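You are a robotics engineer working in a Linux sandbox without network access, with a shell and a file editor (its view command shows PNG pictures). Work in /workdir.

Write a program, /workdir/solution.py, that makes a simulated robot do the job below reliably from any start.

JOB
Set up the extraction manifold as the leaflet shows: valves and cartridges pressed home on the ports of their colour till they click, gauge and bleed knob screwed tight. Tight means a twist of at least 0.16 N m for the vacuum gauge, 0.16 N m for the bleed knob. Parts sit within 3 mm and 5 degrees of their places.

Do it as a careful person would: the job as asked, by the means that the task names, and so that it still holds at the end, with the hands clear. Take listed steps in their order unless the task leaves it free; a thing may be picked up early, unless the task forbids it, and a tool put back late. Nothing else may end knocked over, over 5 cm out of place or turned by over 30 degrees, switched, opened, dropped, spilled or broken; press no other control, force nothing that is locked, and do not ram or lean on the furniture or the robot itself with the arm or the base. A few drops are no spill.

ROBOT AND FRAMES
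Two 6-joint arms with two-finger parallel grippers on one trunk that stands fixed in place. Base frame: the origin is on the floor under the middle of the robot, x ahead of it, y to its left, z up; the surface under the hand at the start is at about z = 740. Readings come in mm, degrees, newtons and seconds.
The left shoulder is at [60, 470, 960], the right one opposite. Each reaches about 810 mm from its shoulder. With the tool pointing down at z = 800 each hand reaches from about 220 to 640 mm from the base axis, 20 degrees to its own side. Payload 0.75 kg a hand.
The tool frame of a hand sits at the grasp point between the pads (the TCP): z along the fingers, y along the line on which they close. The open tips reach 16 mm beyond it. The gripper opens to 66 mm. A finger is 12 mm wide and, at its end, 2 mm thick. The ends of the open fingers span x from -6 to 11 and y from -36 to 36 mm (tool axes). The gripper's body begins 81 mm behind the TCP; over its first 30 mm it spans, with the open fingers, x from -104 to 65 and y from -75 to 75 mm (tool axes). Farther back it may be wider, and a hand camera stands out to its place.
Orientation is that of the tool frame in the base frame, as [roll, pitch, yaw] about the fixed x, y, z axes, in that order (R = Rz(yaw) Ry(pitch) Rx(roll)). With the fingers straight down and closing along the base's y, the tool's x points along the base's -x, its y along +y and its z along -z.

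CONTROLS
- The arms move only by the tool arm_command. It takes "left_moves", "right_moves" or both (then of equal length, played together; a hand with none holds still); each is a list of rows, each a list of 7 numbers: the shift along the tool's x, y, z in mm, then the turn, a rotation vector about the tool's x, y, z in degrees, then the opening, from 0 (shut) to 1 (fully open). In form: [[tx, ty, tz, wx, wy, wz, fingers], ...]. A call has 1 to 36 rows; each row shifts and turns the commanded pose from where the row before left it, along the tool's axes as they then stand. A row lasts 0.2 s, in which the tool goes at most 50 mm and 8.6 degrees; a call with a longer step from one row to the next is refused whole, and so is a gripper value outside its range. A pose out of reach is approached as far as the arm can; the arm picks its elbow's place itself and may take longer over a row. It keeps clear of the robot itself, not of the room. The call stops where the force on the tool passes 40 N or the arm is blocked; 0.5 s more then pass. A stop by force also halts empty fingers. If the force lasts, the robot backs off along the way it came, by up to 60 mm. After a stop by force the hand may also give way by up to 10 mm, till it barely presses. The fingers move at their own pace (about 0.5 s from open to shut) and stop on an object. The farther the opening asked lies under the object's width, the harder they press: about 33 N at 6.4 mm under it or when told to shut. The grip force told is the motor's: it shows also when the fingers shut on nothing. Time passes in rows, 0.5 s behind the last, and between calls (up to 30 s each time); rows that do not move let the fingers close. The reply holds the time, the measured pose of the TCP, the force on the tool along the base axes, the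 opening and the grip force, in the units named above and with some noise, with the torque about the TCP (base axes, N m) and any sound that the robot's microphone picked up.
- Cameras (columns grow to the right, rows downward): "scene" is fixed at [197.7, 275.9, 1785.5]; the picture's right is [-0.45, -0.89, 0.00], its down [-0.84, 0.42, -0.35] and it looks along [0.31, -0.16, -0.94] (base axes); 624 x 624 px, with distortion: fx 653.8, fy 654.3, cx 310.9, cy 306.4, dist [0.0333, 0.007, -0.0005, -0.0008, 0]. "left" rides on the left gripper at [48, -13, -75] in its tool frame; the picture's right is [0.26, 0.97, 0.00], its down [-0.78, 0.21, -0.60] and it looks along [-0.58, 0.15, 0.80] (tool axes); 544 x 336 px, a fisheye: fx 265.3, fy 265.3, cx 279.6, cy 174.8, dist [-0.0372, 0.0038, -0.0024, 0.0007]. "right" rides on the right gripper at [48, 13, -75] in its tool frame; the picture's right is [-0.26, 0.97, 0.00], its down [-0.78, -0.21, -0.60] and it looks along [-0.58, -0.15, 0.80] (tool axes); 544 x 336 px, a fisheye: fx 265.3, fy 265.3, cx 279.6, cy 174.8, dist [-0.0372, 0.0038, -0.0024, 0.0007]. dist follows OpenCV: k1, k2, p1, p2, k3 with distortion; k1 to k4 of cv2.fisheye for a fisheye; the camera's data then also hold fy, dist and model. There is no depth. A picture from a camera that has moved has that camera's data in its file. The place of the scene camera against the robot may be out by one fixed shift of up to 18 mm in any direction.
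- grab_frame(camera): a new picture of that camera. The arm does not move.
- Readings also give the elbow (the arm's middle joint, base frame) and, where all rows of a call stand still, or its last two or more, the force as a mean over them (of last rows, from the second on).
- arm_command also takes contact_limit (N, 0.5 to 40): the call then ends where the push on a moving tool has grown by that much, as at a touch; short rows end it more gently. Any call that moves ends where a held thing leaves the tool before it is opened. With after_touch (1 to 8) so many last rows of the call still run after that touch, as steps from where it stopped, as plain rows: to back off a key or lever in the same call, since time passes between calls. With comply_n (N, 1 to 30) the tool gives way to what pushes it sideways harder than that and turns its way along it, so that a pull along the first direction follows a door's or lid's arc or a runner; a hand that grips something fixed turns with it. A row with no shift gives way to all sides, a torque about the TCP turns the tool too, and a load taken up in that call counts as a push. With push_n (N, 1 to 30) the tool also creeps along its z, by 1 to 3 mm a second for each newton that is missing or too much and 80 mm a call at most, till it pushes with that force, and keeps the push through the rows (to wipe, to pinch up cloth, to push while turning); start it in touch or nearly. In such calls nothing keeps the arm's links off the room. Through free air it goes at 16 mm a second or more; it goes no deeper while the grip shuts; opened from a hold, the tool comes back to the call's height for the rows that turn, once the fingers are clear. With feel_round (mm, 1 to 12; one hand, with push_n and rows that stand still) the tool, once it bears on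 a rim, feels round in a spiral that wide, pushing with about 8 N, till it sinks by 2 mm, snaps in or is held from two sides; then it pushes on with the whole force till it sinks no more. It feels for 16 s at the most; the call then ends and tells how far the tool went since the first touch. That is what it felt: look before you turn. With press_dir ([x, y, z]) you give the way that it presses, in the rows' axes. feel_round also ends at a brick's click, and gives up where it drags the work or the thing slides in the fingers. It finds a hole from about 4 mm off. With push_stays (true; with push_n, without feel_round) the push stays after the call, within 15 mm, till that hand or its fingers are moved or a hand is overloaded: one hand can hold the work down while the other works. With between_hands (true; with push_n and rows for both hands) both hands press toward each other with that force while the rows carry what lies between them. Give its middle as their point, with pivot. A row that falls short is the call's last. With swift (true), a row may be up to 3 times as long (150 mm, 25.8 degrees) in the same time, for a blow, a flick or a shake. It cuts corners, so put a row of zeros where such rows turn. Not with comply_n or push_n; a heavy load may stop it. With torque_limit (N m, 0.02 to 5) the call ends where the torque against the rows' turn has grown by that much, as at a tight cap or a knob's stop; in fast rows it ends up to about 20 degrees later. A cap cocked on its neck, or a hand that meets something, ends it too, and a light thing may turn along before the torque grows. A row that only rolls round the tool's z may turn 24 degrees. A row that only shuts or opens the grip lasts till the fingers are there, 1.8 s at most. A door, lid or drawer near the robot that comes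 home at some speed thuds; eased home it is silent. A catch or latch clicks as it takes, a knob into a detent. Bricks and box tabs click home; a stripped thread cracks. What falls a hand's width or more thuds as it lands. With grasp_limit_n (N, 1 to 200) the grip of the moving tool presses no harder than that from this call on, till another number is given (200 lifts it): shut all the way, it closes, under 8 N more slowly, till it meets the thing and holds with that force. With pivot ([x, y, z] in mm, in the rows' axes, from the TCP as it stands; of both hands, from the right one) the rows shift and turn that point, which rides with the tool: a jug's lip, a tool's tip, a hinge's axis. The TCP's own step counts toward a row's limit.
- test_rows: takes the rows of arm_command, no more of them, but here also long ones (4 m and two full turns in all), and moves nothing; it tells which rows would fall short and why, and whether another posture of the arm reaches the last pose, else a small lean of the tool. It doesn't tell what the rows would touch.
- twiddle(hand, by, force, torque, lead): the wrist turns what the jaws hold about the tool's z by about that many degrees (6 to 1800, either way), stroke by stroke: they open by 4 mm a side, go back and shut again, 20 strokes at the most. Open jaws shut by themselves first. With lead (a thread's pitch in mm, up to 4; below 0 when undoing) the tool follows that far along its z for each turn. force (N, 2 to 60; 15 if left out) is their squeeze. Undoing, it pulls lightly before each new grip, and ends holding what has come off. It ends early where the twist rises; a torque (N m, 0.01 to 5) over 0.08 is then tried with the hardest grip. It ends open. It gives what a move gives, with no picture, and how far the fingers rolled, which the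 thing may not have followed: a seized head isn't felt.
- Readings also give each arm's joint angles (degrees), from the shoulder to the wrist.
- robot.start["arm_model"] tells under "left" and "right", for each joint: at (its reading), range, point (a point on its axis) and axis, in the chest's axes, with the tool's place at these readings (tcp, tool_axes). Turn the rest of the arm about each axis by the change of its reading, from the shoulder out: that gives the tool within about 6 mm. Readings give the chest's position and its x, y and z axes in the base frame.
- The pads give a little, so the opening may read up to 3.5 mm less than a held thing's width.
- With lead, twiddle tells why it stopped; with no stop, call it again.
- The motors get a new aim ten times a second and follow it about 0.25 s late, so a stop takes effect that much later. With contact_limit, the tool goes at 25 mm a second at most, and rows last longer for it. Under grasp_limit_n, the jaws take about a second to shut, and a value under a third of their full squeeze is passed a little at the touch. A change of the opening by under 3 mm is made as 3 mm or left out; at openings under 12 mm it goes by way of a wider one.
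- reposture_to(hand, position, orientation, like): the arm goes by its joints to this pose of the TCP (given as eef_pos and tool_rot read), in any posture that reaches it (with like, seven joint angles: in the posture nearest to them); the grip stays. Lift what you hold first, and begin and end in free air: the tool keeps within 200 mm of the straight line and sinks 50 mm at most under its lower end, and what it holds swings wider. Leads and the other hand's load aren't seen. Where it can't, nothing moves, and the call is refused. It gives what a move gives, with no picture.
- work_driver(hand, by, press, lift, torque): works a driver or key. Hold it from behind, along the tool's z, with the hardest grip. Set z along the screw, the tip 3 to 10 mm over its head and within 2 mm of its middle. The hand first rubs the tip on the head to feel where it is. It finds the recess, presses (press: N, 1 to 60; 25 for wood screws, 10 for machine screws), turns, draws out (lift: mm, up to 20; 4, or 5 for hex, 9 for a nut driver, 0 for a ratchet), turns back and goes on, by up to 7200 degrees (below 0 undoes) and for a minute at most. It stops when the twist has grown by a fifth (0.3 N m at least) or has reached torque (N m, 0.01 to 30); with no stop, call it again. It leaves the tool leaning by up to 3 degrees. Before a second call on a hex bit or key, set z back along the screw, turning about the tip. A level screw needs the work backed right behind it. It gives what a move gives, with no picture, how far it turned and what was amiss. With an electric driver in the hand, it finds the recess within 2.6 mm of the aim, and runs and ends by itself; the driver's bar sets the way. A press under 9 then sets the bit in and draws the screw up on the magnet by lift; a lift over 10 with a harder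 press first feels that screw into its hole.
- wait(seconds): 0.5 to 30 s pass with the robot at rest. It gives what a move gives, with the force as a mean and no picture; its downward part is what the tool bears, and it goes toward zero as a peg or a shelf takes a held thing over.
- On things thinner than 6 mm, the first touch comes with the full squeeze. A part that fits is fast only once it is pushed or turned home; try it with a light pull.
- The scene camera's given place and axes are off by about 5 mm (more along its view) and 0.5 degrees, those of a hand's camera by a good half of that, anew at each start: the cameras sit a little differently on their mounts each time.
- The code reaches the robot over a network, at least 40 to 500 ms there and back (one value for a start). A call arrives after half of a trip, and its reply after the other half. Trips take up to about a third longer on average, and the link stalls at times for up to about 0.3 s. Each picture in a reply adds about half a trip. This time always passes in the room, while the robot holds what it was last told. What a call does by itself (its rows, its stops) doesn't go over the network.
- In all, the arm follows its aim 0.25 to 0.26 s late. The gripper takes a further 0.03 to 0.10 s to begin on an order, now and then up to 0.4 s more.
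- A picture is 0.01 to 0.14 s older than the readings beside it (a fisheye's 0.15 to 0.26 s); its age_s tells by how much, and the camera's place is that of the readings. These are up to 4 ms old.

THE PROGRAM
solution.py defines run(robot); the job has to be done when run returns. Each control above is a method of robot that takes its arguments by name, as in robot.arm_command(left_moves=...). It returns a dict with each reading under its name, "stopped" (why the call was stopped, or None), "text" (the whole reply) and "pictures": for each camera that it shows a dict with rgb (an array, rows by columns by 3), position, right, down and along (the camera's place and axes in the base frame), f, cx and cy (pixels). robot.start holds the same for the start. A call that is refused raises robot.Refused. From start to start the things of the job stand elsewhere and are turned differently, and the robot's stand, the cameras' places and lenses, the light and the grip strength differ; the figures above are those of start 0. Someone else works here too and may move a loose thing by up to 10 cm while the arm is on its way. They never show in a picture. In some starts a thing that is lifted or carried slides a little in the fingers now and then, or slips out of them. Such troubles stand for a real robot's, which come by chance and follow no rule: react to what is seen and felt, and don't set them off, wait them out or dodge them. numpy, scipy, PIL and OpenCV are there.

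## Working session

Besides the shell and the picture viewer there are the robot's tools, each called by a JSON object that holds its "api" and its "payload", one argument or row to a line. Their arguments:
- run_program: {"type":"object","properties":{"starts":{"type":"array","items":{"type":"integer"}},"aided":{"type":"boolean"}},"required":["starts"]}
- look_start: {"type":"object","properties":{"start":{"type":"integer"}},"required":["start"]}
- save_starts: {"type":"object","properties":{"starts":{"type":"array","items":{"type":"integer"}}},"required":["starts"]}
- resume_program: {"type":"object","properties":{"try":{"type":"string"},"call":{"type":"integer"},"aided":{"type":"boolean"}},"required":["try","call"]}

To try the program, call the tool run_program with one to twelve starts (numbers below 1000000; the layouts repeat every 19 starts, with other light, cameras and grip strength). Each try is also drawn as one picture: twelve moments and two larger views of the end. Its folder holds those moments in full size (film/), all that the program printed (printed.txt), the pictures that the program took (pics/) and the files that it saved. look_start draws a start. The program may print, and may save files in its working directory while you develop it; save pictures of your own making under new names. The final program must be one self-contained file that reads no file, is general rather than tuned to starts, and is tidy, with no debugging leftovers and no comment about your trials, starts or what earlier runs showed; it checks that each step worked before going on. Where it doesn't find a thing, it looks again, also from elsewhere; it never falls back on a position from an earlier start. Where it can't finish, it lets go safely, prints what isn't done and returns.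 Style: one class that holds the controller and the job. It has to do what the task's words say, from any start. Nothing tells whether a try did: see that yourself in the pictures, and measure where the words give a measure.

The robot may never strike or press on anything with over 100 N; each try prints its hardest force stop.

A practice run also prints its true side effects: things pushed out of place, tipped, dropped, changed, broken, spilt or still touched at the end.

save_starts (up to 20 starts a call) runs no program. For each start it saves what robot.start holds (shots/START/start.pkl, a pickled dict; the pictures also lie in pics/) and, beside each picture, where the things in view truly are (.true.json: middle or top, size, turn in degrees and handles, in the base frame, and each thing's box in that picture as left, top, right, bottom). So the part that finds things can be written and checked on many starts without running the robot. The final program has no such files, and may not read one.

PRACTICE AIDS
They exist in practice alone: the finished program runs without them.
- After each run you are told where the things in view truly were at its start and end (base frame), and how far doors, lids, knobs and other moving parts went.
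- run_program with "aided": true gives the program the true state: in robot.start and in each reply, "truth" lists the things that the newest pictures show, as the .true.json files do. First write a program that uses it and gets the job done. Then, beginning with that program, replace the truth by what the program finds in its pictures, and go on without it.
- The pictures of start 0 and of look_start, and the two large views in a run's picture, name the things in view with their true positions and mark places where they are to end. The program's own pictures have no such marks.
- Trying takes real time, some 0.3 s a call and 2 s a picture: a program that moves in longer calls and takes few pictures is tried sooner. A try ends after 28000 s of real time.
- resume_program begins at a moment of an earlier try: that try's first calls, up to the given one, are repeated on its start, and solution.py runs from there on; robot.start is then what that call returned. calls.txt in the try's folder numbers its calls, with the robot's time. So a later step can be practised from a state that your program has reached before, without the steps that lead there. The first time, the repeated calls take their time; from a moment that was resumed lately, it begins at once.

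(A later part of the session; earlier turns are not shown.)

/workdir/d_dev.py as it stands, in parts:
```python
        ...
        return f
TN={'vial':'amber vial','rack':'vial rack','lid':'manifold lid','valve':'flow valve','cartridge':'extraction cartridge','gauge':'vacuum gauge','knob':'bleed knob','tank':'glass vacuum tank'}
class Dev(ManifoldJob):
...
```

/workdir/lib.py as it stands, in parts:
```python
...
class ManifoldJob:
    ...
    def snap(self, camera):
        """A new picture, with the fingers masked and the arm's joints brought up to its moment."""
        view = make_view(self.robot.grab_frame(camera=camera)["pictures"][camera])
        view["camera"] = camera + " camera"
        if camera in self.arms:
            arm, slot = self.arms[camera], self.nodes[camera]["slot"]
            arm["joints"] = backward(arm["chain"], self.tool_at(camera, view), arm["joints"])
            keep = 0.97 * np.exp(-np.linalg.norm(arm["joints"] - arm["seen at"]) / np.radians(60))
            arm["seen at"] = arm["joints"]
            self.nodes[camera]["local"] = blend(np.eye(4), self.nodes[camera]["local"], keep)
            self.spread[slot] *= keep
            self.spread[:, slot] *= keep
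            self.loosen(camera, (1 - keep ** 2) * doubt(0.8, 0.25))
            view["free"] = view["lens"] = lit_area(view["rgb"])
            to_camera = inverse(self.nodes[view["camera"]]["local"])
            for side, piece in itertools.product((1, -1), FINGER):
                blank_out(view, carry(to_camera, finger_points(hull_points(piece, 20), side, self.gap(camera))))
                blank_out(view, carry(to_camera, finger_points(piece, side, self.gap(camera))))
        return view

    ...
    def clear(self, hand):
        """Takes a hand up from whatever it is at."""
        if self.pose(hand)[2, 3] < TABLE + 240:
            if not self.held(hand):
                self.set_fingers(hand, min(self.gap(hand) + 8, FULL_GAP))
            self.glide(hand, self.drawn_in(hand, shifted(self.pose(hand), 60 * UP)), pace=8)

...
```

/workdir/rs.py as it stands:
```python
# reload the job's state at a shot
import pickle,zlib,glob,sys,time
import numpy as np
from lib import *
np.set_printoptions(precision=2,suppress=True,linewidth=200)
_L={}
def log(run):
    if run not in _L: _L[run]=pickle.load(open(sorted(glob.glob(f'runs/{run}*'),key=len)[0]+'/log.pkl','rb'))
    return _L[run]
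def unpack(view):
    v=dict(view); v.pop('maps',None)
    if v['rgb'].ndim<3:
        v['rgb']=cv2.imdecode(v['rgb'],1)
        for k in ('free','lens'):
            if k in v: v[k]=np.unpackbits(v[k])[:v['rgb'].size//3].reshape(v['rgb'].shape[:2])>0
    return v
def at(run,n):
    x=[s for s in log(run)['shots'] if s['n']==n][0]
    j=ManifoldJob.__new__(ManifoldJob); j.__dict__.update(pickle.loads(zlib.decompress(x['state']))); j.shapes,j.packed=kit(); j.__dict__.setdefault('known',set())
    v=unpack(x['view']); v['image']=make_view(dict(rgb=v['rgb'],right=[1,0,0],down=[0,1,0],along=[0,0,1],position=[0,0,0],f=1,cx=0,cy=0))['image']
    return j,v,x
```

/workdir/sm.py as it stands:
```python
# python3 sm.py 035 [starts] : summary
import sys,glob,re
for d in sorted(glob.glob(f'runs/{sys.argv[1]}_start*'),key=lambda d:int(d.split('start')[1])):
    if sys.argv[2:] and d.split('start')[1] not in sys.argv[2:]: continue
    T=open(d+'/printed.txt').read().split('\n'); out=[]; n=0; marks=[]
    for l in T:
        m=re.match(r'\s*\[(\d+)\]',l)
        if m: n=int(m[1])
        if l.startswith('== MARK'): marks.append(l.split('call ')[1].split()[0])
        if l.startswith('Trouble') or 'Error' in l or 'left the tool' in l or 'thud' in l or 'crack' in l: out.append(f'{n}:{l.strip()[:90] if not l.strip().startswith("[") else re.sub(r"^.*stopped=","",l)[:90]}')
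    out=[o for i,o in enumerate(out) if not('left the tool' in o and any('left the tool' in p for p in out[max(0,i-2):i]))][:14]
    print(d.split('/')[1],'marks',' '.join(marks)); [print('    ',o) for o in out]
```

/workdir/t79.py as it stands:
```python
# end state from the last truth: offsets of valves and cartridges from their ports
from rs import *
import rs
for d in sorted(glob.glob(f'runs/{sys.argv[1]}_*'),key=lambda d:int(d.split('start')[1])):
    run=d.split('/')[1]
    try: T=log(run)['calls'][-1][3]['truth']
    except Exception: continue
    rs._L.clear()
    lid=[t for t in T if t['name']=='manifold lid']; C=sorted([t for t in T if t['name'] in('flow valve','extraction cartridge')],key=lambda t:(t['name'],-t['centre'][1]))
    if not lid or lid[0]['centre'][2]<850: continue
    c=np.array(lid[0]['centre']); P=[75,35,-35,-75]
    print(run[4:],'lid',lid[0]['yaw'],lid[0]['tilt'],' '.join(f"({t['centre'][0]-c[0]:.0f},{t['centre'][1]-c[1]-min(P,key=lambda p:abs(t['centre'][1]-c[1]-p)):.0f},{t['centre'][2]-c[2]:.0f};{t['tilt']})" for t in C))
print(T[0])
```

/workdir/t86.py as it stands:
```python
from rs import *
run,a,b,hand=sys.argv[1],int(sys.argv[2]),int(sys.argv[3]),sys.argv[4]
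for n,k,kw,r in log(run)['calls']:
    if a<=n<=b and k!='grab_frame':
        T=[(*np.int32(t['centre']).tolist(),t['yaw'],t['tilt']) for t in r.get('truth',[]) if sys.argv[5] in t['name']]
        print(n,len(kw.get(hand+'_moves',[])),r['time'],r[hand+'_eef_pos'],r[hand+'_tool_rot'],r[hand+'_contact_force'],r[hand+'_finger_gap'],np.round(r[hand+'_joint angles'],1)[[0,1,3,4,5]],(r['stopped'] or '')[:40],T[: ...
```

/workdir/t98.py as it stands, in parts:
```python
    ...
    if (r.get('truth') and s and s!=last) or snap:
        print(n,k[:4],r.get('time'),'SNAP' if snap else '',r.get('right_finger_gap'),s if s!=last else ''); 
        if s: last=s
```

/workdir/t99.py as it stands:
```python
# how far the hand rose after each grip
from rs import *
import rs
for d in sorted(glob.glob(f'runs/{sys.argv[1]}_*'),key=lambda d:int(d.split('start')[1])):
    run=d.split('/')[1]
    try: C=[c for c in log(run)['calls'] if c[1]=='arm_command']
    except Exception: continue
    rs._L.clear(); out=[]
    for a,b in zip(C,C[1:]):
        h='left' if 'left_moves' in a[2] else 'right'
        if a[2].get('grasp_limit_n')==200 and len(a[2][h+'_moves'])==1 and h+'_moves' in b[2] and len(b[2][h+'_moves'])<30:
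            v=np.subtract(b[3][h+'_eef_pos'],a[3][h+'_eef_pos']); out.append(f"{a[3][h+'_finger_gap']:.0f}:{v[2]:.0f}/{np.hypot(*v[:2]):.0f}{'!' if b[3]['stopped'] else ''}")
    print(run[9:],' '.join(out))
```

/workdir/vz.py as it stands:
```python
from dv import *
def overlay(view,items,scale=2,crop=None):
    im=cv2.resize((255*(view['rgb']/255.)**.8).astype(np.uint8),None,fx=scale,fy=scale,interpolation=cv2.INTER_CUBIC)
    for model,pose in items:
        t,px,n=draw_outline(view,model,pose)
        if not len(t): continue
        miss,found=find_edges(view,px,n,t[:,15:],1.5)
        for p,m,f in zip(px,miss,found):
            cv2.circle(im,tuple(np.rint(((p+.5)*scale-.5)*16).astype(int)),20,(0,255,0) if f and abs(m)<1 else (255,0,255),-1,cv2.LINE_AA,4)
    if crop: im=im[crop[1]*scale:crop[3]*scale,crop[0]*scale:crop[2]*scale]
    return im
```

```bash
cd /workdir; python3 sm.py 047 | cut -c1-200; python3 t79.py 047 | cut -c1-200; python3 t99.py 047
```

```text
047_start228 marks 17 59 92 128 164 201 288 357 401 474 559 606 644 720 803 845 886 892
047_start229 marks 17 60 99 135 172 204 291 339
     311:stopped in row 6 (right hand): the held thing left the tool; the commanded pose is now the
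     311:Trouble: the gauge slipped out of the fingers.
     317:Trouble: the gauge lies out of reach.
     319:Trouble: the gauge lies out of reach.
     327:Trouble: the gauge lies out of reach.
     333:Trouble: the gauge lies out of reach.
     333:Trouble: GAVE UP
047_start231 marks 17 57 93 128 164 197 272 355 404 488 570 612 645 761 864 908 951 957
047_start232 marks 17 58 93 132 167 205 282 348 396 471 556 602 643 738 828 873 915 921
047_start233 marks 17 61 94 135 171 203 357
     227:stopped in row 6 (right hand): the held thing left the tool; the commanded pose is now the
     227:Trouble: the knob slipped out of the fingers.
     260:Trouble: the knob is not where it was.
     271:Trouble: the knob is not where it was.
     283:Trouble: the knob is not where it was.
     349:Trouble: the knob is not where it was.
     349:Trouble: GAVE UP
047_start234 marks 17 61 101 136 170 204 282 351 398 480 556 596 633 714 800 844 890 896
047_start236 marks 17 59 94 129 167 201 281 347 392 470 545 585 626 704 782 826 872 878
047_start239 marks 18 60 97 136 170 203 297 367 416 493 589 629 665 753 838 881 924 930
     215:Trouble: the knob is not where it was.
047_start242 marks 17 60 99 139 174 209 287 362 405 486 576 625 661 760 936 981 1017 1023
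047_start243 marks 17 100 147 184 217 249 329 399 439 529 612 655 693 773 857 903 945 951
047_start246 marks 17 65 102 138 180 215 290 358 400 486 567 612 655 736 832 871 917 923
047_start249 marks 17 59 96 130 164 199 275 435 480 557 640 674 710 791 871 916 961 967
     299:stopped in row 8 (right hand): the held thing left the tool; the commanded pose is now the
     299:Trouble: the gauge slipped out of the fingers.
start228 lid -91.0 0 (2,0,49;0) (1,0,49;0) (0,0,49;0) (-1,0,48;0) (2,0,4;0) (1,0,4;0) (0,0,4;0) (-1,0,4;0)
start231 lid -90.0 0 (0,0,50;1) (0,0,49;0) (-1,0,48;0) (-1,0,49;1) (0,0,5;0) (0,0,4;0) (-1,0,4;0) (-1,0,4;0)
start232 lid -90.0 0 (0,0,49;0) (0,0,49;0) (0,0,48;0) (0,1,49;2) (0,0,4;0) (0,0,5;0) (0,0,4;0) (0,0,5;1)
start234 lid -90.0 0 (0,0,49;0) (0,0,49;0) (0,-1,49;0) (0,0,49;0) (0,0,4;0) (0,0,4;0) (0,-1,5;0) (0,0,4;0)
start236 lid -90.0 0 (0,0,49;0) (0,0,49;0) (0,0,49;0) (1,0,49;0) (0,0,4;0) (0,0,5;0) (0,0,4;0) (1,0,5;0)
start239 lid -90.0 0 (0,0,49;0) (0,0,49;0) (1,0,49;0) (1,0,48;0) (0,0,4;0) (0,0,5;0) (1,0,4;0) (1,0,4;0)
start242 lid -90.0 0 (0,0,49;0) (0,0,49;0) (0,0,48;0) (0,0,49;1) (0,0,4;0) (0,0,5;0) (0,0,4;0) (0,0,4;0)
start243 lid -89.0 0 (0,0,49;1) (0,0,49;0) (0,0,49;1) (1,0,49;1) (0,0,5;0) (0,0,5;0) (1,0,5;1) (1,0,4;0)
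start246 lid -90.0 0 (0,0,49;0) (0,0,49;0) (0,0,49;0) (0,0,49;0) (0,0,5;0) (0,0,5;0) (0,0,4;0) (0,0,4;0)
start249 lid -90.0 0 (1,0,49;0) (0,0,49;0) (0,0,49;0) (0,1,49;1) (1,0,4;0) (0,0,4;0) (0,0,4;0) (0,0,5;1)
{'name': 'vial rack', 'centre': [535.0, 70.0, 792.0], 'size': [196.0, 76.0, 82.0], 'yaw': -91.0, 'tilt': 0, 'foot_top_z': [751.0, 833.0]}
228 15:19/1 21:20/0 21:19/1 21:18/0 21:19/0 25:16/1 42:15/2 14:0/19 16:18/1 16:19/1 16:18/1 16:19/2 15:20/0 15:18/2 15:18/2 15:19/0
229 15:19/1 21:19/2 21:17/1 21:18/1 21:19/1 25:21/21 43:15/1
231 15:18/1 20:19/1 20:19/0 21:16/1 20:17/0 25:15/1 42:16/2 14:1/30 16:18/1 16:20/1 16:18/1 16:19/0 15:21/1 15:19/1 15:20/1 15:20/1
232 15:19/1 21:17/1 21:18/1 21:17/0 21:17/1 25:13/1 43:12/3 14:0/11 16:18/1 16:16/3 16:18/2 16:18/0 15:17/2 15:18/0 15:16/2 15:17/1
233 15:19/1 21:18/1 21:17/2 20:18/1 20:18/1 25:15/2 25:15/3 25:10/3 25:15/2
234 15:18/1 21:19/1 21:19/2 21:18/1 21:18/0 25:15/24 43:18/18 14:14/1 16:14/2 16:18/1 16:17/1 16:16/2 15:18/1 15:18/1 15:16/2 15:18/1
236 15:18/1 21:17/1 20:19/0 20:19/1 21:17/1 25:17/1 42:17/1 14:0/33 16:20/1 16:18/2 16:18/2 16:20/1 15:19/1 15:18/2 15:19/1 15:18/1
239 15:18/2 21:15/1 20:16/2 21:18/1 21:18/1 25:14/22 42:14/20 14:2/39 16:20/1 16:20/0 16:19/2 16:20/1 15:18/2 15:19/0 15:20/1 15:20/0
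242 15:18/1 20:18/1 21:19/1 21:18/1 21:18/1 25:16/1 42:13/2 14:0/25 16:16/2 16:18/1 16:20/2 16:18/3 15:20/1 15:18/2 15:17/2 15:19/1
243 15:19/1 20:18/0 20:18/0 20:18/2 21:18/1 25:18/1 43:19/1 14:-0/20 16:18/2 16:19/1 16:18/1 16:20/1 15:19/2 15:18/0 15:17/3 15:19/2
246 15:19/1 21:19/0 21:19/1 21:19/1 21:20/0 25:17/1 43:17/2 14:-1/42 16:18/3 16:20/1 16:18/5 16:19/1 15:18/2 15:19/2 15:16/4 15:20/1
249 15:20/1 20:19/1 21:21/1 21:20/0 21:20/1 25:19/1 43:18/1 42:18/1 42:17/0 42:16/0 43:16/1 14:3/41 16:20/1 16:20/0 16:18/3 16:20/0 15:20/1 15:17/2 15:19/1 15:20/2
```

```bash
cd /workdir; cat pr.py show.py rs.py t92.py; ls runs/047_start229 | head -30
```

```text
# python3 pr.py run a b [all] : printed lines between calls
import sys,re,glob
d=sorted(glob.glob(f'runs/{sys.argv[1]}*'),key=len)[0]; a,b=int(sys.argv[2]),int(sys.argv[3]); n=0; pat=sys.argv[4] if sys.argv[4:] else None
for l in open(d+'/printed.txt'):
    m=re.match(r'\s*\[(\d+)\]',l)
    if m: n=int(m[1])
    if a<=n<=b and l.strip() and (pat is None or re.search(pat,l)):
        l=re.sub(r'\.0(?=[\], ])','',l.strip()); l=re.sub(r' +',' ',l).replace('[ ','[').replace(' ]',']').replace('[0. 0. 0.] [0. 0. 0.]','').replace('-0. ','0 ').replace('-0.]','0]').replace(' 0. ',' 0 ').replace('the commanded pose is now the measured one','').replace('est-true','e-t')
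        print(l[:175])
# python3 show.py run n1 n2 ... | a-b   -> v/a.png ; option s=scale c=cols raw=1 crop=u0,v0,u1,v1
import sys
from dv import *
from lib import *
exec(open('vz.py').read())
import rs; L=rs.log(sys.argv[1])['shots']; o=dict(a.split('=') for a in sys.argv[2:] if '=' in a); want=[]
for a in sys.argv[2:]:
    if '=' not in a: b=[int(x) for x in a.split('-')]; want+=range(b[0],b[-1]+1)
sc=float(o.get('s',1)); ims=[]
for x in L:
    if x['n'] not in want: continue
    v=rs.unpack(x['view']); v['image']=make_view(dict(rgb=v['rgb'],right=[1,0,0],down=[0,1,0],along=[0,0,1],position=[0,0,0],f=1,cx=0,cy=0))['image']; v['pose']=np.eye(4); k=max(2,int(np.ceil(sc)))
    im=cv2.resize((255*(v['rgb']/255.)**.75).astype(np.uint8),None,fx=k,fy=k,interpolation=cv2.INTER_CUBIC)
    for name,model,pose,ok,free in ([] if 'raw' in o else x['items']):
        v['free']=np.unpackbits(free)[:v['rgb'].size//3].reshape(v['rgb'].shape[:2])>0
        t,px,n=draw_outline(v,model,pose)
        if not len(t): continue
        miss,found=find_edges(v,px,n,t[:,15:],1.5)
        for p,m,f in zip(px,miss,found): cv2.circle(im,tuple(np.rint(((p+.5)*k-.5)*16).astype(int)),int(17*k/sc),((0,255,0) if ok else (0,200,255)) if f and abs(m)<1 else (255,0,255),-1,cv2.LINE_AA,4)
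    if 'crop' in o: c=[int(a)*k for a in o['crop'].split(',')]; im=im[c[1]:c[3],c[0]:c[2]]
    im=np.ascontiguousarray(cv2.resize(im,None,fx=sc/k,fy=sc/k,interpolation=cv2.INTER_AREA)); cv2.putText(im,str(x['n']),(4,18),0,.6,(255,255,0),2); ims.append(im)
sheet(ims,int(o.get('c',3)),'v/a.png')
# reload the job's state at a shot
import pickle,zlib,glob,sys,time
import numpy as np
from lib import *
np.set_printoptions(precision=2,suppress=True,linewidth=200)
_L={}
def log(run):
    if run not in _L: _L[run]=pickle.load(open(sorted(glob.glob(f'runs/{run}*'),key=len)[0]+'/log.pkl','rb'))
    return _L[run]
def unpack(view):
    v=dict(view); v.pop('maps',None)
    if v['rgb'].ndim<3:
        v['rgb']=cv2.imdecode(v['rgb'],1)
        for k in ('free','lens'):
            if k in v: v[k]=np.unpackbits(v[k])[:v['rgb'].size//3].reshape(v['rgb'].shape[:2])>0
    return v
def at(run,n):
    x=[s for s in log(run)['shots'] if s['n']==n][0]
    j=ManifoldJob.__new__(ManifoldJob); j.__dict__.update(pickle.loads(zlib.decompress(x['state']))); j.shapes,j.packed=kit(); j.__dict__.setdefault('known',set())
    v=unpack(x['view']); v['image']=make_view(dict(rgb=v['rgb'],right=[1,0,0],down=[0,1,0],along=[0,0,1],position=[0,0,0],f=1,cx=0,cy=0))['image']
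    return j,v,x
from rs import *
import base64
def st(run,n):
    j=ManifoldJob.__new__(ManifoldJob); j.__dict__.update(pickle.loads(zlib.decompress(base64.b64decode(open(f'runs/{run}/state_{n}.txt').read())))); j.shapes,j.packed=kit(); return j
if __name__=='__main__':
    j=st('044_start190',207); print(j.pose('knob'))
    j=st('044_start192',357); print(j.pose('lid'),j.arms['left']['chain']['shoulder'],j.nodes['left base']['local'], j.pose('tank'))
    P=j.places_without('lid'); k=kind_of('lid')
    for at in (31,36):
      for lean in range(40,75,4):
        for side in (90,-90):
            g=j.pose('lid')@pinch_pose(UP*at,side,lean)
            if abs(j.bearing('left',g)[1])<90: print(at,lean,side,'stretch',j.stretch('left',g).round(),'bend',[j.bend('left',backed_off(g,h)).round() for h in (0,60,120)],'slope',np.degrees(j.slopes('left',g)),'room',round(j.room(g,(13.5,25.5),P),1),'rate',round(j.rate_hold('left',g,20,(13.5,25.5),P),1))
    j=st('044_start208',289); print(j.pose('gauge'),j.pose('tray'))
    P=j.places_without('gauge')
    for at in (23,28,33):
      for lean in range(16,62,8):
        r=[(round(j.rate_hold('right',j.pose('gauge')@pinch_pose(UP*at,h-yaw_of(j.pose('gauge')),lean),20,(44,53),P),1),h) for h in range(-120,121,5)]; print(at,lean,sorted(r)[-3:])
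calls.txt
film
film.png
log.pkl
pics
printed.txt
solution.py
state_135.txt
state_17.txt
state_172.txt
state_204.txt
state_291.txt
state_339.txt
state_60.txt
state_99.txt
```

```bash
cd /workdir; python3 pr.py 047_start229 300 339; python3 t86.py 047_start229 304 313 right gauge | cut -c1-220
```

```text
[301] right gauge: ok 0.98/84/s3 [0.6 0.4 0.8] [0 0 -0.1]
[303] right gauge: ok 0.66/56/s0 0.64/54/s0 [0.1 -0.2 0.2] [0. 0 0.1]
[305] right gauge: ok 0.52/42/s4 0.69/55/s2 [-1.3 -0.4 -0.5] [0. 0 -0.1]
[308] right gauge: ok 0.65/43/s0 0.74/49/s1 [0.7 -0.2 0.3] [0.5 -0.8 0.3] true [643, -140, 757] yaw -61 tilt 0 z [740, 773] e-t [0.5 5.7 -0.4]
[310] right gauge: ok 0.74/49/s0 0.75/49/s0 [0 -0.1 0.1] [-0.1 -0.1 -0.1] true [642, -140, 772] yaw -61 tilt 0 z [755, 788] e-t [1. 4.9 -0.1]
[311] t=764.2 stopped=stopped in row 6 (right hand): the held thing left the tool;  []
Trouble: the gauge slipped out of the fingers.
FIND gauge 0.64 63 99
[315] right gauge: FAIL 0.49/49/s0  true [596, -119, 766] yaw -175 tilt 132 z [732, 800] e-t [168.3 -75.3 -4.]
FIND gauge 0.6 59 98
[317] right gauge: ok 0.72/71/s0 [0.1 -0.6 -0.1] [0. 1. 0.2]
Trouble: the gauge lies out of reach.
FIND gauge 0.64 39 61
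[319] right gauge: ok 0.66/40/s0 [-0.2 -0.1 -0.1] [0.1 0 -0.2]
Trouble: the gauge lies out of reach.
FIND gauge 0.46 44 95
FIND gauge 0.48 46 95
FIND gauge 0.67 33 60
[327] right gauge: ok 0.67/33/s0 [-0.1 0 0.] [-0.1 0 -0.4]
Trouble: the gauge lies out of reach.
FIND gauge 0.47 43 92
FIND gauge 0.49 46 93
FIND gauge 0.67 33 60
[333] right gauge: ok 0.67/33/s0 [-0.2 0.1 0.] [-0.1 0 -0.1]
Trouble: the gauge lies out of reach.
Trouble: GAVE UP
UNSURE []
== MARK end call 339 t=840.5
304 9 755.1 [644.2, -144.8, 771.5] [177.6, 34.3, -154.5] [3.1, 2.1, -0.8] 53.0 [28.9 58.1 57.9  1.  29.6]  [(642, -139, 757, -61.0, 0)]
306 4 757.0 [642.7, -145.7, 769.2] [177.6, 34.1, -154.4] [-6.2, -3.4, -0.4] 53.0 [28.9 58.1 58.4  1.1 29.4]  [(642, -139, 757, -61.0, 0)]
307 1 758.6 [643.5, -146.7, 769.3] [177.7, 34.2, -154.7] [-1.7, -1.7, 0.3] 42.7 [28.9 58.1 58.4  0.4 29.4]  [(643, -140, 757, -61.0, 0)]
309 8 761.3 [642.6, -147.1, 784.4] [177.5, 33.8, -154.8] [7.4, 5.0, -2.6] 42.7 [28.9 56.3 58.6  0.8 31.2]  [(642, -140, 772, -61.0, 0)]
311 15 764.2 [633.3, -151.2, 885.2] [177.6, 34.4, -154.8] [1.1, 0.4, 0.8] 0.0 [29.  44.9 60.8  0.3 39.9] stopped in row 6 (right hand): the held  [(596, -119, 766, -175.0, 132)]
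312 1 765.3 [633.2, -151.0, 885.2] [177.5, 34.4, -154.9] [1.0, 0.9, 1.2] 7.9 [29.  44.9 60.8  0.4 39.9]  [(596, -119, 766, -175.0, 132)]
313 15 769.0 [631.8, -152.1, 938.3] [177.7, 33.7, -154.8] [-8.0, -3.7, -3.2] 7.9 [29.  42.2 55.1  0.2 49. ]  [(596, -119, 766, -175.0, 132)]
```

```bash
cd /workdir; python3 pr.py 047_start233 220 357 | cut -c1-165
```

```text
[220] right knob: ok 0.91/43/s0 0.91/43/s0 [0.5 0.1 -0.6] [0. 0.1 0.]
[224] right knob: ok 1.00/27/s1 [0.4 -0.5 -0.2] [0.1 0 0] true [583, -302, 750] yaw -120 tilt 0 z [740, 759] e-t [-2.2 -3.4 -0.9]
[226] right knob: ok 1.00/28/s0 [0.2 0 -0.2] [0. 0 0.] true [581, -302, 764] yaw -120 tilt 0 z [754, 773] e-t [-2. -4.6 -0.5]
[227] t=446.5 stopped=stopped in row 6 (right hand): the held thing left the tool;  []
Trouble: the knob slipped out of the fingers.
FIND knob 0.92 45 49
[231] right knob: ok 0.96/47/s0 [0.6 0 -0.1] [0. 0 2.2]
pick knob 90 -42 [-33.9 94.1 0.1]
[233] right knob: ok 1.00/48/s0 [-0.7 -1.4 -0.1] [0. 0.2 0.1]
[235] right knob: ok 0.92/44/s1 0.94/45/s0 [0.2 -1.2 -0.3] [0.1 0.1 0]
[237] right knob: ok 0.83/38/s1 0.83/38/s0 [-0.1 -0.5 0.] [0.2 0 0.1]
[239] right knob: ok 0.83/35/s0 0.83/35/s0 [0 0.2 0.2] [-0.3 -0.1 0.]
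[245] right knob: ok 0.96/25/s1 0.93/25/s0 [-0.1 0 0.4] [-0.1 -0.1 -0.1] true [589, -334, 753] yaw -159 tilt 90 z [735, 771] e-t [-2.7 -5.8 -0.4]
[247] right knob: ok 0.96/26/s0 0.93/25/s0 [0 -0.1 0.1] [-0.1 0 0] true [586, -335, 768] yaw -159 tilt 90 z [750, 786] e-t [-2.6 -6.3 -0.2]
FIND knob 0.86 68 79
[256] right knob: ok 0.86/68/s0 [0 0 -0.1] [0. -0.4 0.3]
pick knob 350 138 [0.8 0 -100.]
[258] right knob: ok 0.78/61/s1 0.78/61/s1 [-1. 1.2 0.3] [0.3 0.1 -0.7]
[260] right knob: FAIL 0.00/0/s0 0.00/0/s0  true [668, -287, 749] yaw 154 tilt 180 z [740, 759] e-t [-49.2 -38.4 0.5]
Trouble: the knob is not where it was.
FIND knob 0.89 70 79
[264] right knob: ok 0.90/71/s0 [0.1 0.1 -0.2] [0. -0.1 0]
pick knob 200 138 [0.3 0 -100.]
[267] right knob: ok 0.78/60/s0 0.77/59/s0 [-0.3 0.6 0.1] [0.2 -0.1 -2.9]
[269] right knob: ok 0.62/45/s1 0.59/43/s0 [-0.2 0.4 -0.1] [0.1 -0.1 -4.3]
[271] right knob: FAIL 0.56/40/s1 0.61/43/s0  true [668, -287, 749] yaw 154 tilt 180 z [740, 759] e-t [-2.6 -4.4 0.5]
Trouble: the knob is not where it was.
FIND knob 0.86 68 79
[276] right knob: ok 0.86/68/s0 [0.1 0 -0.1] [0.3 -0.4 0.4]
pick knob 320 138 [0.7 0.5 -100.]
[279] right knob: ok 0.74/57/s1 0.74/57/s1 [0.3 1.4 0.3] [0.3 -0.2 -4.5]
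[281] right knob: ok 0.66/49/s1 0.65/48/s0 [-0.5 -0.6 0.2] [0. 0 0.8]
[283] right knob: FAIL 0.60/43/s1 0.58/42/s0  true [668, -287, 749] yaw 154 tilt 180 z [740, 759] e-t [-2.5 -5.4 0.5]
Trouble: the knob is not where it was.
FIND knob 0.86 68 79
[288] right knob: ok 0.86/68/s0 [0 0 -0.1] [0.2 -0.3 0.1]
pick knob 50 138 [0.5 0.4 -100.]
[291] right knob: ok 0.75/58/s0 0.75/58/s0 [-0.3 0.3 0.] [0.3 -0.1 -1.1]
[293] right knob: ok 0.62/45/s1 0.62/45/s1 [-0.5 -0.2 0.1] [0.2 0 -7.3]
[295] right knob: ok 0.60/42/s2 0.61/43/s0 [0.3 0.8 0.1] [0.1 -0.2 0.9]
[297] right knob: FAIL 0.58/40/s2 0.61/41/s1  true [668, -287, 749] yaw 154 tilt 180 z [740, 759] e-t [-3.6 -5. 0.5]
[304] right knob: ok 0.62/35/s3 0.65/36/s1 [-0.7 -0.9 -0.2] [0.4 0 0.4] true [668, -287, 750] yaw 154 tilt 180 z [740, 759] e-t [-4.3 -5.2 -0.7]
[306] right knob: ok 0.61/34/s0 0.65/36/s0 [0 -0.1 0] [0.2 0 -0.2] true [665, -287, 760] yaw 154 tilt 179 z [750, 769] e-t [-4.3 -5.5 -0.2]
FIND knob 1 49 49
[315] right knob: ok 0.98/48/s0 [-0.7 0.2 -0.1] [0.3 0 5.9]
pick knob 270 54 [2.3 -100. -0.5]
[317] right knob: ok 1.00/50/s0 [-0.6 -0.7 -0.3] [-0.3 0 -0.4]
[319] right knob: ok 0.84/42/s0 0.86/43/s0 [-0.1 0.2 -0.3] [0 0 -0.2]
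[321] right knob: ok 0.96/48/s0 0.96/48/s0 [-0.2 0.2 -0.4] [0.1 0 -0.1]
[323] right knob: ok 0.77/36/s2 0.73/35/s1 [-0.2 -0.4 -0.5] [0.1 0 0.1]
[332] right knob: FAIL 0.50/15/s0 0.58/18/s0  true [618, -285, 753] yaw 1 tilt 90 z [735, 771] e-t [-3.3 -4. -0.7]
[334] right knob: ok 0.60/18/s0 0.68/21/s0 [0 -0.1 0] [0.1 0 0] true [616, -285, 768] yaw 1 tilt 90 z [750, 786] e-t [-3.6 -4.5 -0.9]
FIND knob 0.86 68 79
[343] right knob: ok 0.87/69/s0 [0 0 -0.1] [0. -0.3 0.2]
pick knob 260 138 [0.6 0 -100.]
[345] right knob: ok 0.78/61/s0 0.78/61/s0 [-0.2 0.9 0.2] [0.1 0.1 0]
[347] right knob: ok 0.66/49/s0 0.66/49/s0 [-0.1 0 0.] [-0.1 -0.1 0.3]
[349] right knob: FAIL 0.60/43/s1 0.63/45/s0  true [626, -298, 749] yaw 168 tilt 180 z [740, 759] e-t [-4.2 -4.4 0.5]
Trouble: the knob is not where it was.
Trouble: GAVE UP
UNSURE []
== MARK end call 357 t=782.1
```

```bash
cd /workdir; python3 show.py 047_start229 317 319 327 s=1 c=3; cp v/a.png v/b.png; python3 show.py 047_start233 231 245 256 260 269 271 315 343 349 s=0.9 c=3; python3 t86.py 047_start233 247 256 right knob | cut -c1-200;  python3 t86.py 047_start233 334 343 right knob | cut -c1-200; cat x22.py
```

```text
248 26 493.3 [624.7, -327.3, 819.7] [-179.3, -46.3, 69.2] [-9.5, 1.4, 0.0] 24.6 [ 0.7 47.7 74.6 56.6 54.3]  [(618, -312, 808, 144.0, 128)]
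249 19 497.8 [631.5, -315.2, 767.1] [-179.4, -45.9, 68.9] [-0.2, 0.3, 0.9] 24.6 [ 2.2 55.1 71.  58.9 50.8]  [(624, -300, 756, 144.0, 128)]
250 5 499.6 [631.4, -315.2, 767.1] [-179.6, -45.9, 69.3] [6.5, -0.3, -0.9] 24.6 [ 2.2 55.1 71.  58.9 50.8]  [(624, -300, 756, 144.0, 128)]
251 1 500.7 [631.7, -314.3, 767.6] [-179.9, -46.2, 69.6] [5.2, 0.5, -1.0] 35.5 [ 2.2 55.1 71.1 59.3 50.9]  [(622, -321, 749, 153.0, 180)]
252 12 503.9 [629.2, -312.9, 808.1] [-179.5, -46.7, 69.8] [9.6, 0.2, -3.5] 35.5 [ 2.2 50.1 72.5 57.4 53.4]  [(622, -321, 749, 153.0, 180)]
253 10 506.9 [611.8, -371.3, 866.4] [-179.7, -46.7, 70.1] [10.5, -0.5, -1.3] 65.6 [-4.4 41.  77.7 54.  60.2]  [(622, -321, 749, 153.0, 180)]
254 36 514.9 [509.7, -329.6, 949.9] [175.5, 16.3, -168.1] [6.4, 0.7, -0.8] 65.6 [15.9 13.9 94.8  4.2 54.9]  [(622, -321, 749, 153.0, 180)]
255 1 515.8 [509.3, -329.5, 949.9] [175.5, 16.2, -168.0] [-1.6, 0.1, -1.9] 65.6 [15.9 13.9 94.8  4.2 55. ]  [(622, -321, 749, 153.0, 180)]
335 36 727.6 [610.1, -333.5, 810.9] [174.8, 54.5, -145.2] [10.0, -0.8, -6.6] 25.0 [  3.9  39.  100.8 103.9  30.6]  [(606, -311, 797, 169.0, 179)]
336 2 728.7 [609.8, -334.8, 810.9] [174.7, 54.4, -145.3] [-2.7, -0.6, -3.0] 25.0 [  3.7  38.9 100.9 103.6  30.7]  [(605, -312, 797, 169.0, 179)]
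337 18 733.0 [629.7, -320.0, 764.5] [176.0, 54.8, -144.5] [-0.4, -0.3, -1.1] 25.0 [  5.6  48.1  94.  110.5  29.9]  [(626, -296, 751, 169.0, 179)]
338 5 734.8 [629.3, -319.8, 764.3] [175.7, 54.6, -144.7] [-6.1, -0.4, -0.1] 25.0 [  5.6  48.1  93.9 110.   29.9]  [(625, -296, 751, 169.0, 180)]
339 1 735.9 [630.0, -319.9, 764.9] [176.0, 54.8, -144.4] [-2.0, -0.3, 0.6] 35.8 [  5.6  48.1  93.9 110.4  29.9]  [(626, -298, 749, 168.0, 180)]
340 12 739.1 [631.0, -320.1, 810.4] [176.2, 55.2, -144.2] [5.1, 0.8, -2.7] 35.8 [  5.5  41.8  95.4 102.8  28.9]  [(626, -298, 749, 168.0, 180)]
341 10 742.1 [565.8, -382.5, 865.8] [175.8, 55.6, -144.5] [2.9, -0.1, -2.3] 65.9 [ -3.   25.7 113.2  98.   35. ]  [(626, -298, 749, 168.0, 180)]
342 18 746.5 [509.2, -330.5, 951.7] [175.4, 16.3, -168.3] [0.5, -0.1, -1.5] 65.9 [15.8 13.7 94.7  4.2 55.2]  [(626, -298, 749, 168.0, 180)]
def job(j):
    j.survey(); j.mark('surveyed')
    rng=np.random.default_rng(int(abs(j.pose('gauge')[0,3]*1000))); todo={'rack','knob','gauge','lid'}; pick=j.pick
    def dropping(hand,name,hold):
        pick(hand,name,hold)
        if name in todo:
            todo.remove(name); up=rng.uniform(30,100)
            j.glide(hand,j.drawn_in(hand,shifted(j.pose(hand),UP*up),EASY_REACH),pace=12)
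            j.set_fingers(hand,hold['width']+rng.uniform(3,8)); print('DROP',name,round(up))
            j.set_fingers(hand,0)
    j.pick=dropping
    for text,*action in j.steps():
        if text.startswith('vial') or 'pressed' in text: continue
        if action[1] in ('knob','gauge'): action=[j.fetch,'right',action[1],'tank',np.append(STUDS[action[1]][:2],THREAD_TOP),4.5]
        ok=j.attempt(*action); print('RESULT',text,ok,j.true(action[2] if action[1]=='right' else action[1]))
        if action[1]=='right' and j.held('right'): j.attempt(j.put_back,'right')
        if not ok: j.attempt(j.leave)
        del j.pick; j.mark(text); j.pick=dropping
    del j.pick; j.leave(); print('UNSURE',j.unsure)
    j.snap('scene')
def run(robot): guarded(robot,job,STATE)
```

View /workdir/v/b.png

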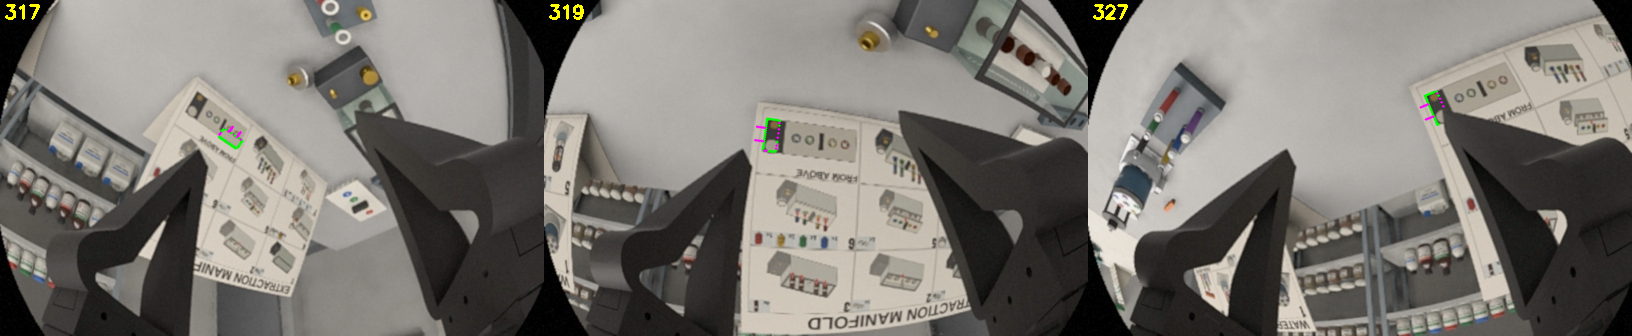

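View /workdir/v/a.png

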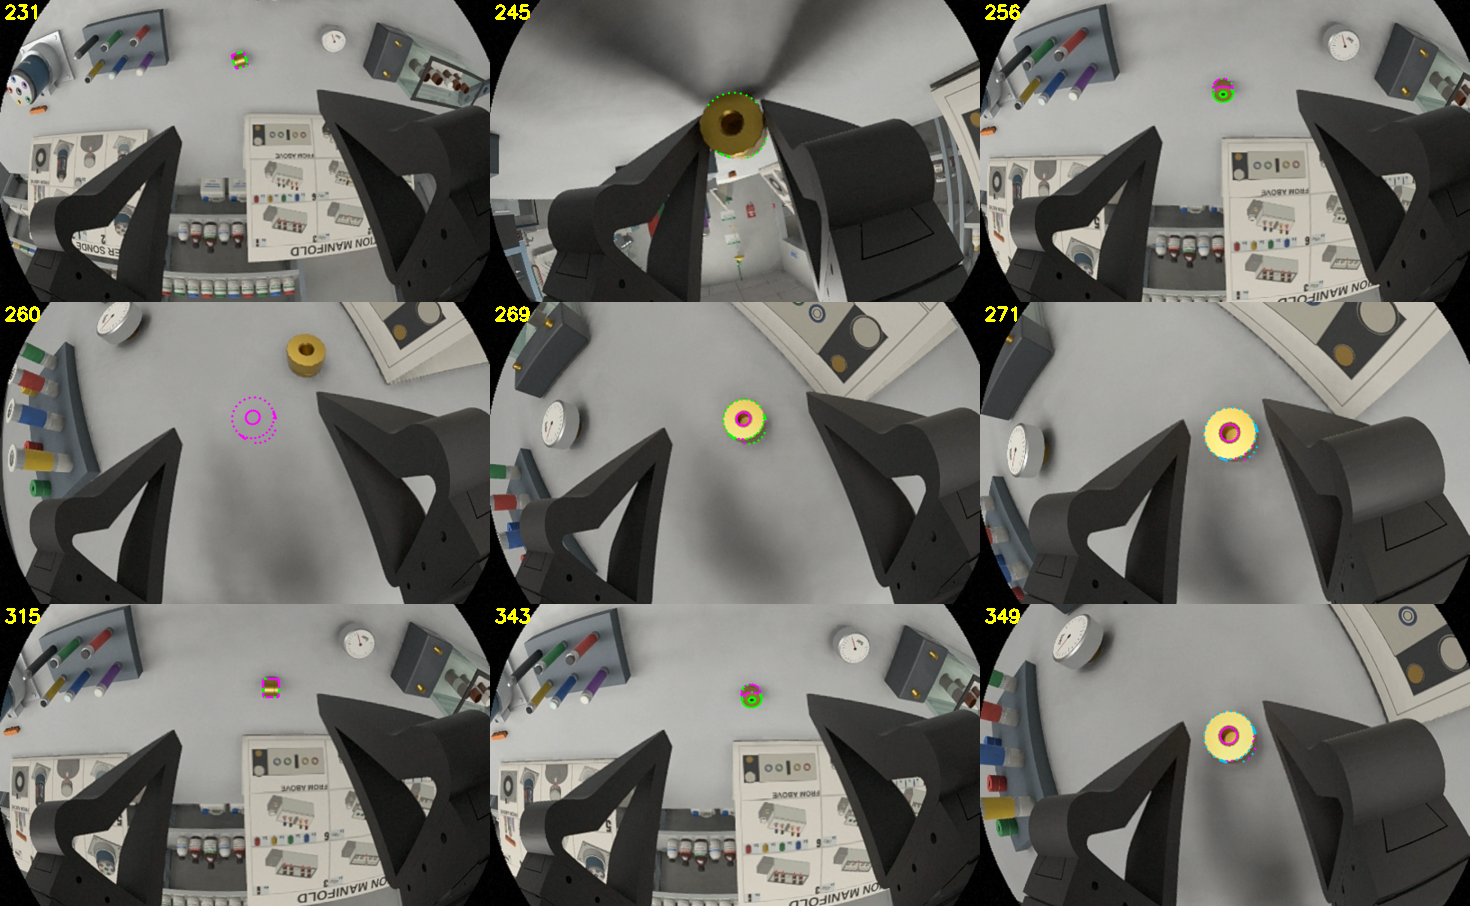

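```bash
cd /workdir; grep -l "left the tool" runs/*/printed.txt | while read f; do d=$(dirname $f); if ! grep -q "^DROP" $f; then echo "$(basename $d): $(grep -o 'the [a-z 0-9]* slipped out' $f | tr '\n' ';') $(grep -c 'left the tool' $f) $(grep -m1 -o 'row [0-9]* ([a-z]*' <(grep 'left the tool' $f))"; fi; done; echo; grep -l "^DROP" runs/*/printed.txt | cut -d/ -f2 | tr '\n' ' '; python3 show.py 047_start233 245 271 297 256 s=3 c=4 crop=210,60,350,200 raw=1
```

```text
030_start0:  18 row 11 (right
035_start1:  105 row 27 (right
035_start8:  97 row 24 (right
037_start8:  1 row 11 (right
040_start15: the gauge slipped out; 1 row 6 (right
042_start105: the gauge slipped out; 1 row 7 (right
044_start194: the gauge slipped out; 1 row 7 (right
044_start199: the lid slipped out; 1 row 21 (left
047_start229: the gauge slipped out; 1 row 6 (right
047_start233: the knob slipped out; 1 row 6 (right
047_start249: the gauge slipped out; 1 row 8 (right

043_start110 043_start111 043_start112 043_start113 043_start114 043_start115 043_start116 043_start117 
```

View /workdir/v/a.png

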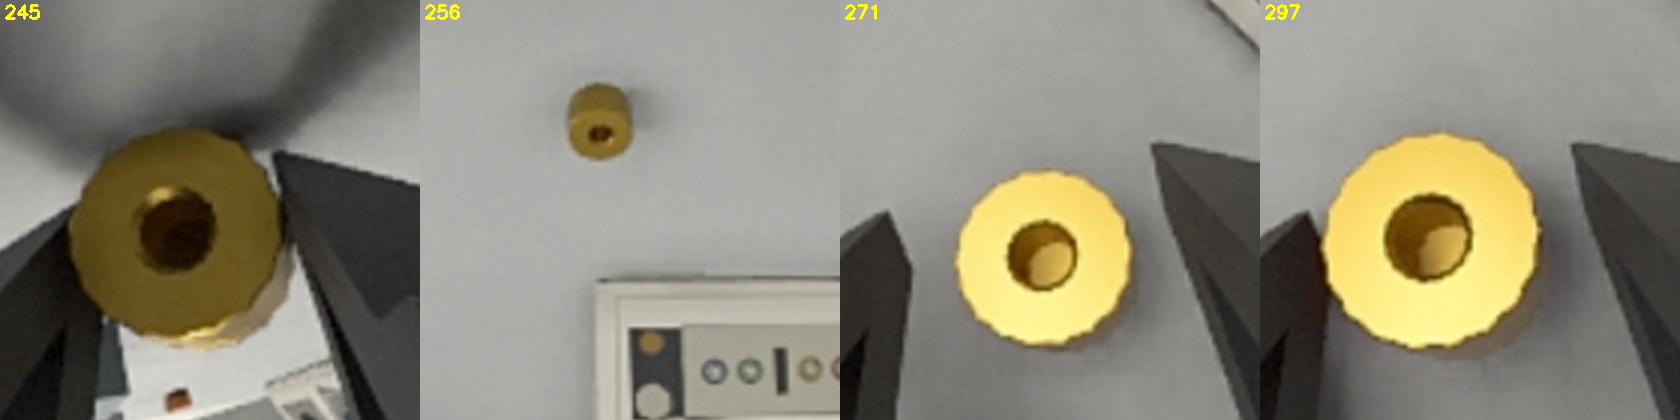

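```bash
cd /workdir; cat > t102.py <<'E'
# rests after drops
from rs import *
import rs
for d in sys.argv[1:]:
  for d in sorted(glob.glob(f'runs/{d}*')):
    run=d.split('/')[1]; C=log(run)['calls']; rs._L.clear(); last={}; out=[]
    for n,k,kw,r in C:
        for t in r.get('truth') or []:
            if t['name'] in('vacuum gauge','bleed knob') and t['centre'][2]<770 and k=='grab_frame' and r.get('right_finger_gap',66)>60:
                s=(*np.int32(t['centre'][:2]).tolist(),t['tilt']); p=last.get(t['name'])
                if p is None or np.hypot(s[0]-p[0],s[1]-p[1])>8 or abs(s[2]-p[2])>10: out.append(f"{n}:{t['name'].split()[1][0]}{s}".replace(' ','')); last[t['name']]=s
    print(run,*out)
E
python3 t102.py 040_start15 042_start105 044_start194 047_start249 043_
```

```text
040_start15 4:g(581,-171,0) 4:k(506,-266,0)
042_start105 4:g(592,-191,0) 4:k(729,-299,0) 297:g(668,-147,50) 326:g(627,-295,0) 356:g(693,-280,180)
044_start194 4:g(664,-215,0) 4:k(626,-304,0) 296:g(657,-219,0)
047_start249 4:g(575,-218,0) 4:k(655,-328,0) 303:g(529,-186,180) 326:g(635,-224,90) 347:g(631,-228,50) 369:g(616,-216,0)
043_start110 4:g(581,-171,0) 4:k(506,-266,0) 115:k(500,-273,0) 127:k(572,-222,0)
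043_start111 4:g(592,-219,0) 4:k(678,-296,0) 176:g(574,-220,50) 200:g(545,-295,0)
043_start112 4:g(574,-220,0) 4:k(719,-284,0) 137:k(656,-307,180)
043_start113 4:g(554,-267,0) 4:k(627,-283,0) 109:k(636,-283,0) 119:k(567,-328,0)
043_start114 4:g(613,-227,0) 4:k(661,-311,0) 113:k(613,-332,180) 175:g(571,-438,180) 236:g(567,-449,179) 243:g(388,-109,180) 267:g(381,-102,180)
043_start115 4:g(642,-139,0) 4:k(658,-334,0) 135:k(598,-308,180) 193:g(602,-147,90)
043_start116 4:g(575,-218,0) 4:k(655,-328,0) 117:k(634,-323,90) 153:g(514,-253,180)
043_start117 4:g(604,-184,0) 4:k(586,-291,0) 117:k(601,-288,0) 172:g(587,-181,50) 197:g(625,-182,0)
```

```bash
cd /workdir; python3 pr.py 047_start249 299 385 "Trouble|FIND|pick|FAIL"; python3 pr.py 044_start194 280 400 "Trouble|FIND|pick|FAIL" | head -20; python3 sm.py 043 | cut -c1-150 | head -70
```

```text
Trouble: the gauge slipped out of the fingers.
FIND gauge 0.73 62 85
pick gauge 320 144 [-0.1 0 -100.]
FIND gauge 0.84 82 98
pick gauge 290 102 [85.6 -51.8 0.]
FIND gauge 0.82 78 95
pick gauge 290 60 [65.7 -38. 65.2]
FIND gauge 0.92 84 91
pick gauge 24.997800414475083 28 [0 0 100.]
Trouble: the gauge slipped out of the fingers.
pick gauge 24.998541729262836 32 [0 0 100.]
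pick lid 90 32 [0. 0 100.]
043_start110 marks 13 84 164 228 302 307
     33:Trouble: the rack slipped out of the fingers.
     109:None ['heard: thud']
     109:Trouble: the knob slipped out of the fingers.
     127:Trouble: the knob is not where it was.
     186:Trouble: the gauge slipped out of the fingers.
     255:None ['heard: thud']
     255:Trouble: the lid slipped out of the fingers.
043_start111 marks 13 83 148 228 304 309
     38:None ['heard: thud']
     38:Trouble: the rack slipped out of the fingers.
     109:Trouble: the knob slipped out of the fingers.
     168:Trouble: the gauge slipped out of the fingers.
     253:Trouble: the lid slipped out of the fingers.
043_start112 marks 13 108 167 227 304 309
     40:None ['heard: thud']
     40:Trouble: the rack slipped out of the fingers.
     66:stopped in row 8 (left hand): the held thing left the tool; the commanded pose is now the 
     66:Trouble: the rack slipped out of the fingers.
     129:Trouble: the knob slipped out of the fingers.
     188:Trouble: the gauge slipped out of the fingers.
     254:Trouble: the lid slipped out of the fingers.
043_start113 marks 13 80 154 219 266 271
     34:None ['heard: thud']
     34:Trouble: the rack slipped out of the fingers.
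     101:Trouble: the knob slipped out of the fingers.
     119:Trouble: the knob is not where it was.
     177:None ['heard: thud']
     177:Trouble: the gauge slipped out of the fingers.
043_start114 marks 13 85 148 311 381 386
     33:None ['heard: thud']
     33:Trouble: the rack slipped out of the fingers.
     105:Trouble: the knob slipped out of the fingers.
     169:None ['heard: thud']
     169:Trouble: the gauge slipped out of the fingers.
     184:Trouble: the gauge is not where it was.
     198:Trouble: the gauge is not where it was.
     215:Trouble: the hand does not get to the gauge.
     307:Trouble: the gauge is out of reach.
     335:None ['heard: thud']
     335:Trouble: the lid slipped out of the fingers.
043_start115 marks 13 104 165 199 230 231
     23:Trouble: the rack is not where it was.
     49:Trouble: the rack slipped out of the fingers.
     129:None ['heard: thud']
     129:Trouble: the knob slipped out of the fingers.
     187:None ['heard: thud']
     187:Trouble: the gauge slipped out of the fingers.
     195:Trouble: the gauge lies out of reach.
     195:Trouble: the gauge lies out of reach.
     195:Trouble: the gauge lies out of reach.
     195:Trouble: the gauge lies out of reach.
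     222:Trouble: the lid slipped out of the fingers.
     230:Trouble: the lid is out of reach.
     230:Trouble: the lid is out of reach.
     230:Trouble: the lid is out of reach.
043_start116 marks 13 87 123 212 240 241
     37:None ['heard: thud']
     37:Trouble: the rack slipped out of the fingers.
     111:None ['heard: thud']
     111:Trouble: the knob slipped out of the fingers.
     119:Trouble: the knob lies out of reach.
     119:Trouble: the knob lies out of reach.
     119:Trouble: the knob lies out of reach.
     119:Trouble: the knob lies out of reach.
     147:None ['heard: thud']
     147:Trouble: the gauge slipped out of the fingers.
     163:Trouble: the gauge is not where it was.
     178:Trouble: the gauge is not where it was.
     193:Trouble: the gauge is not where it was.
```

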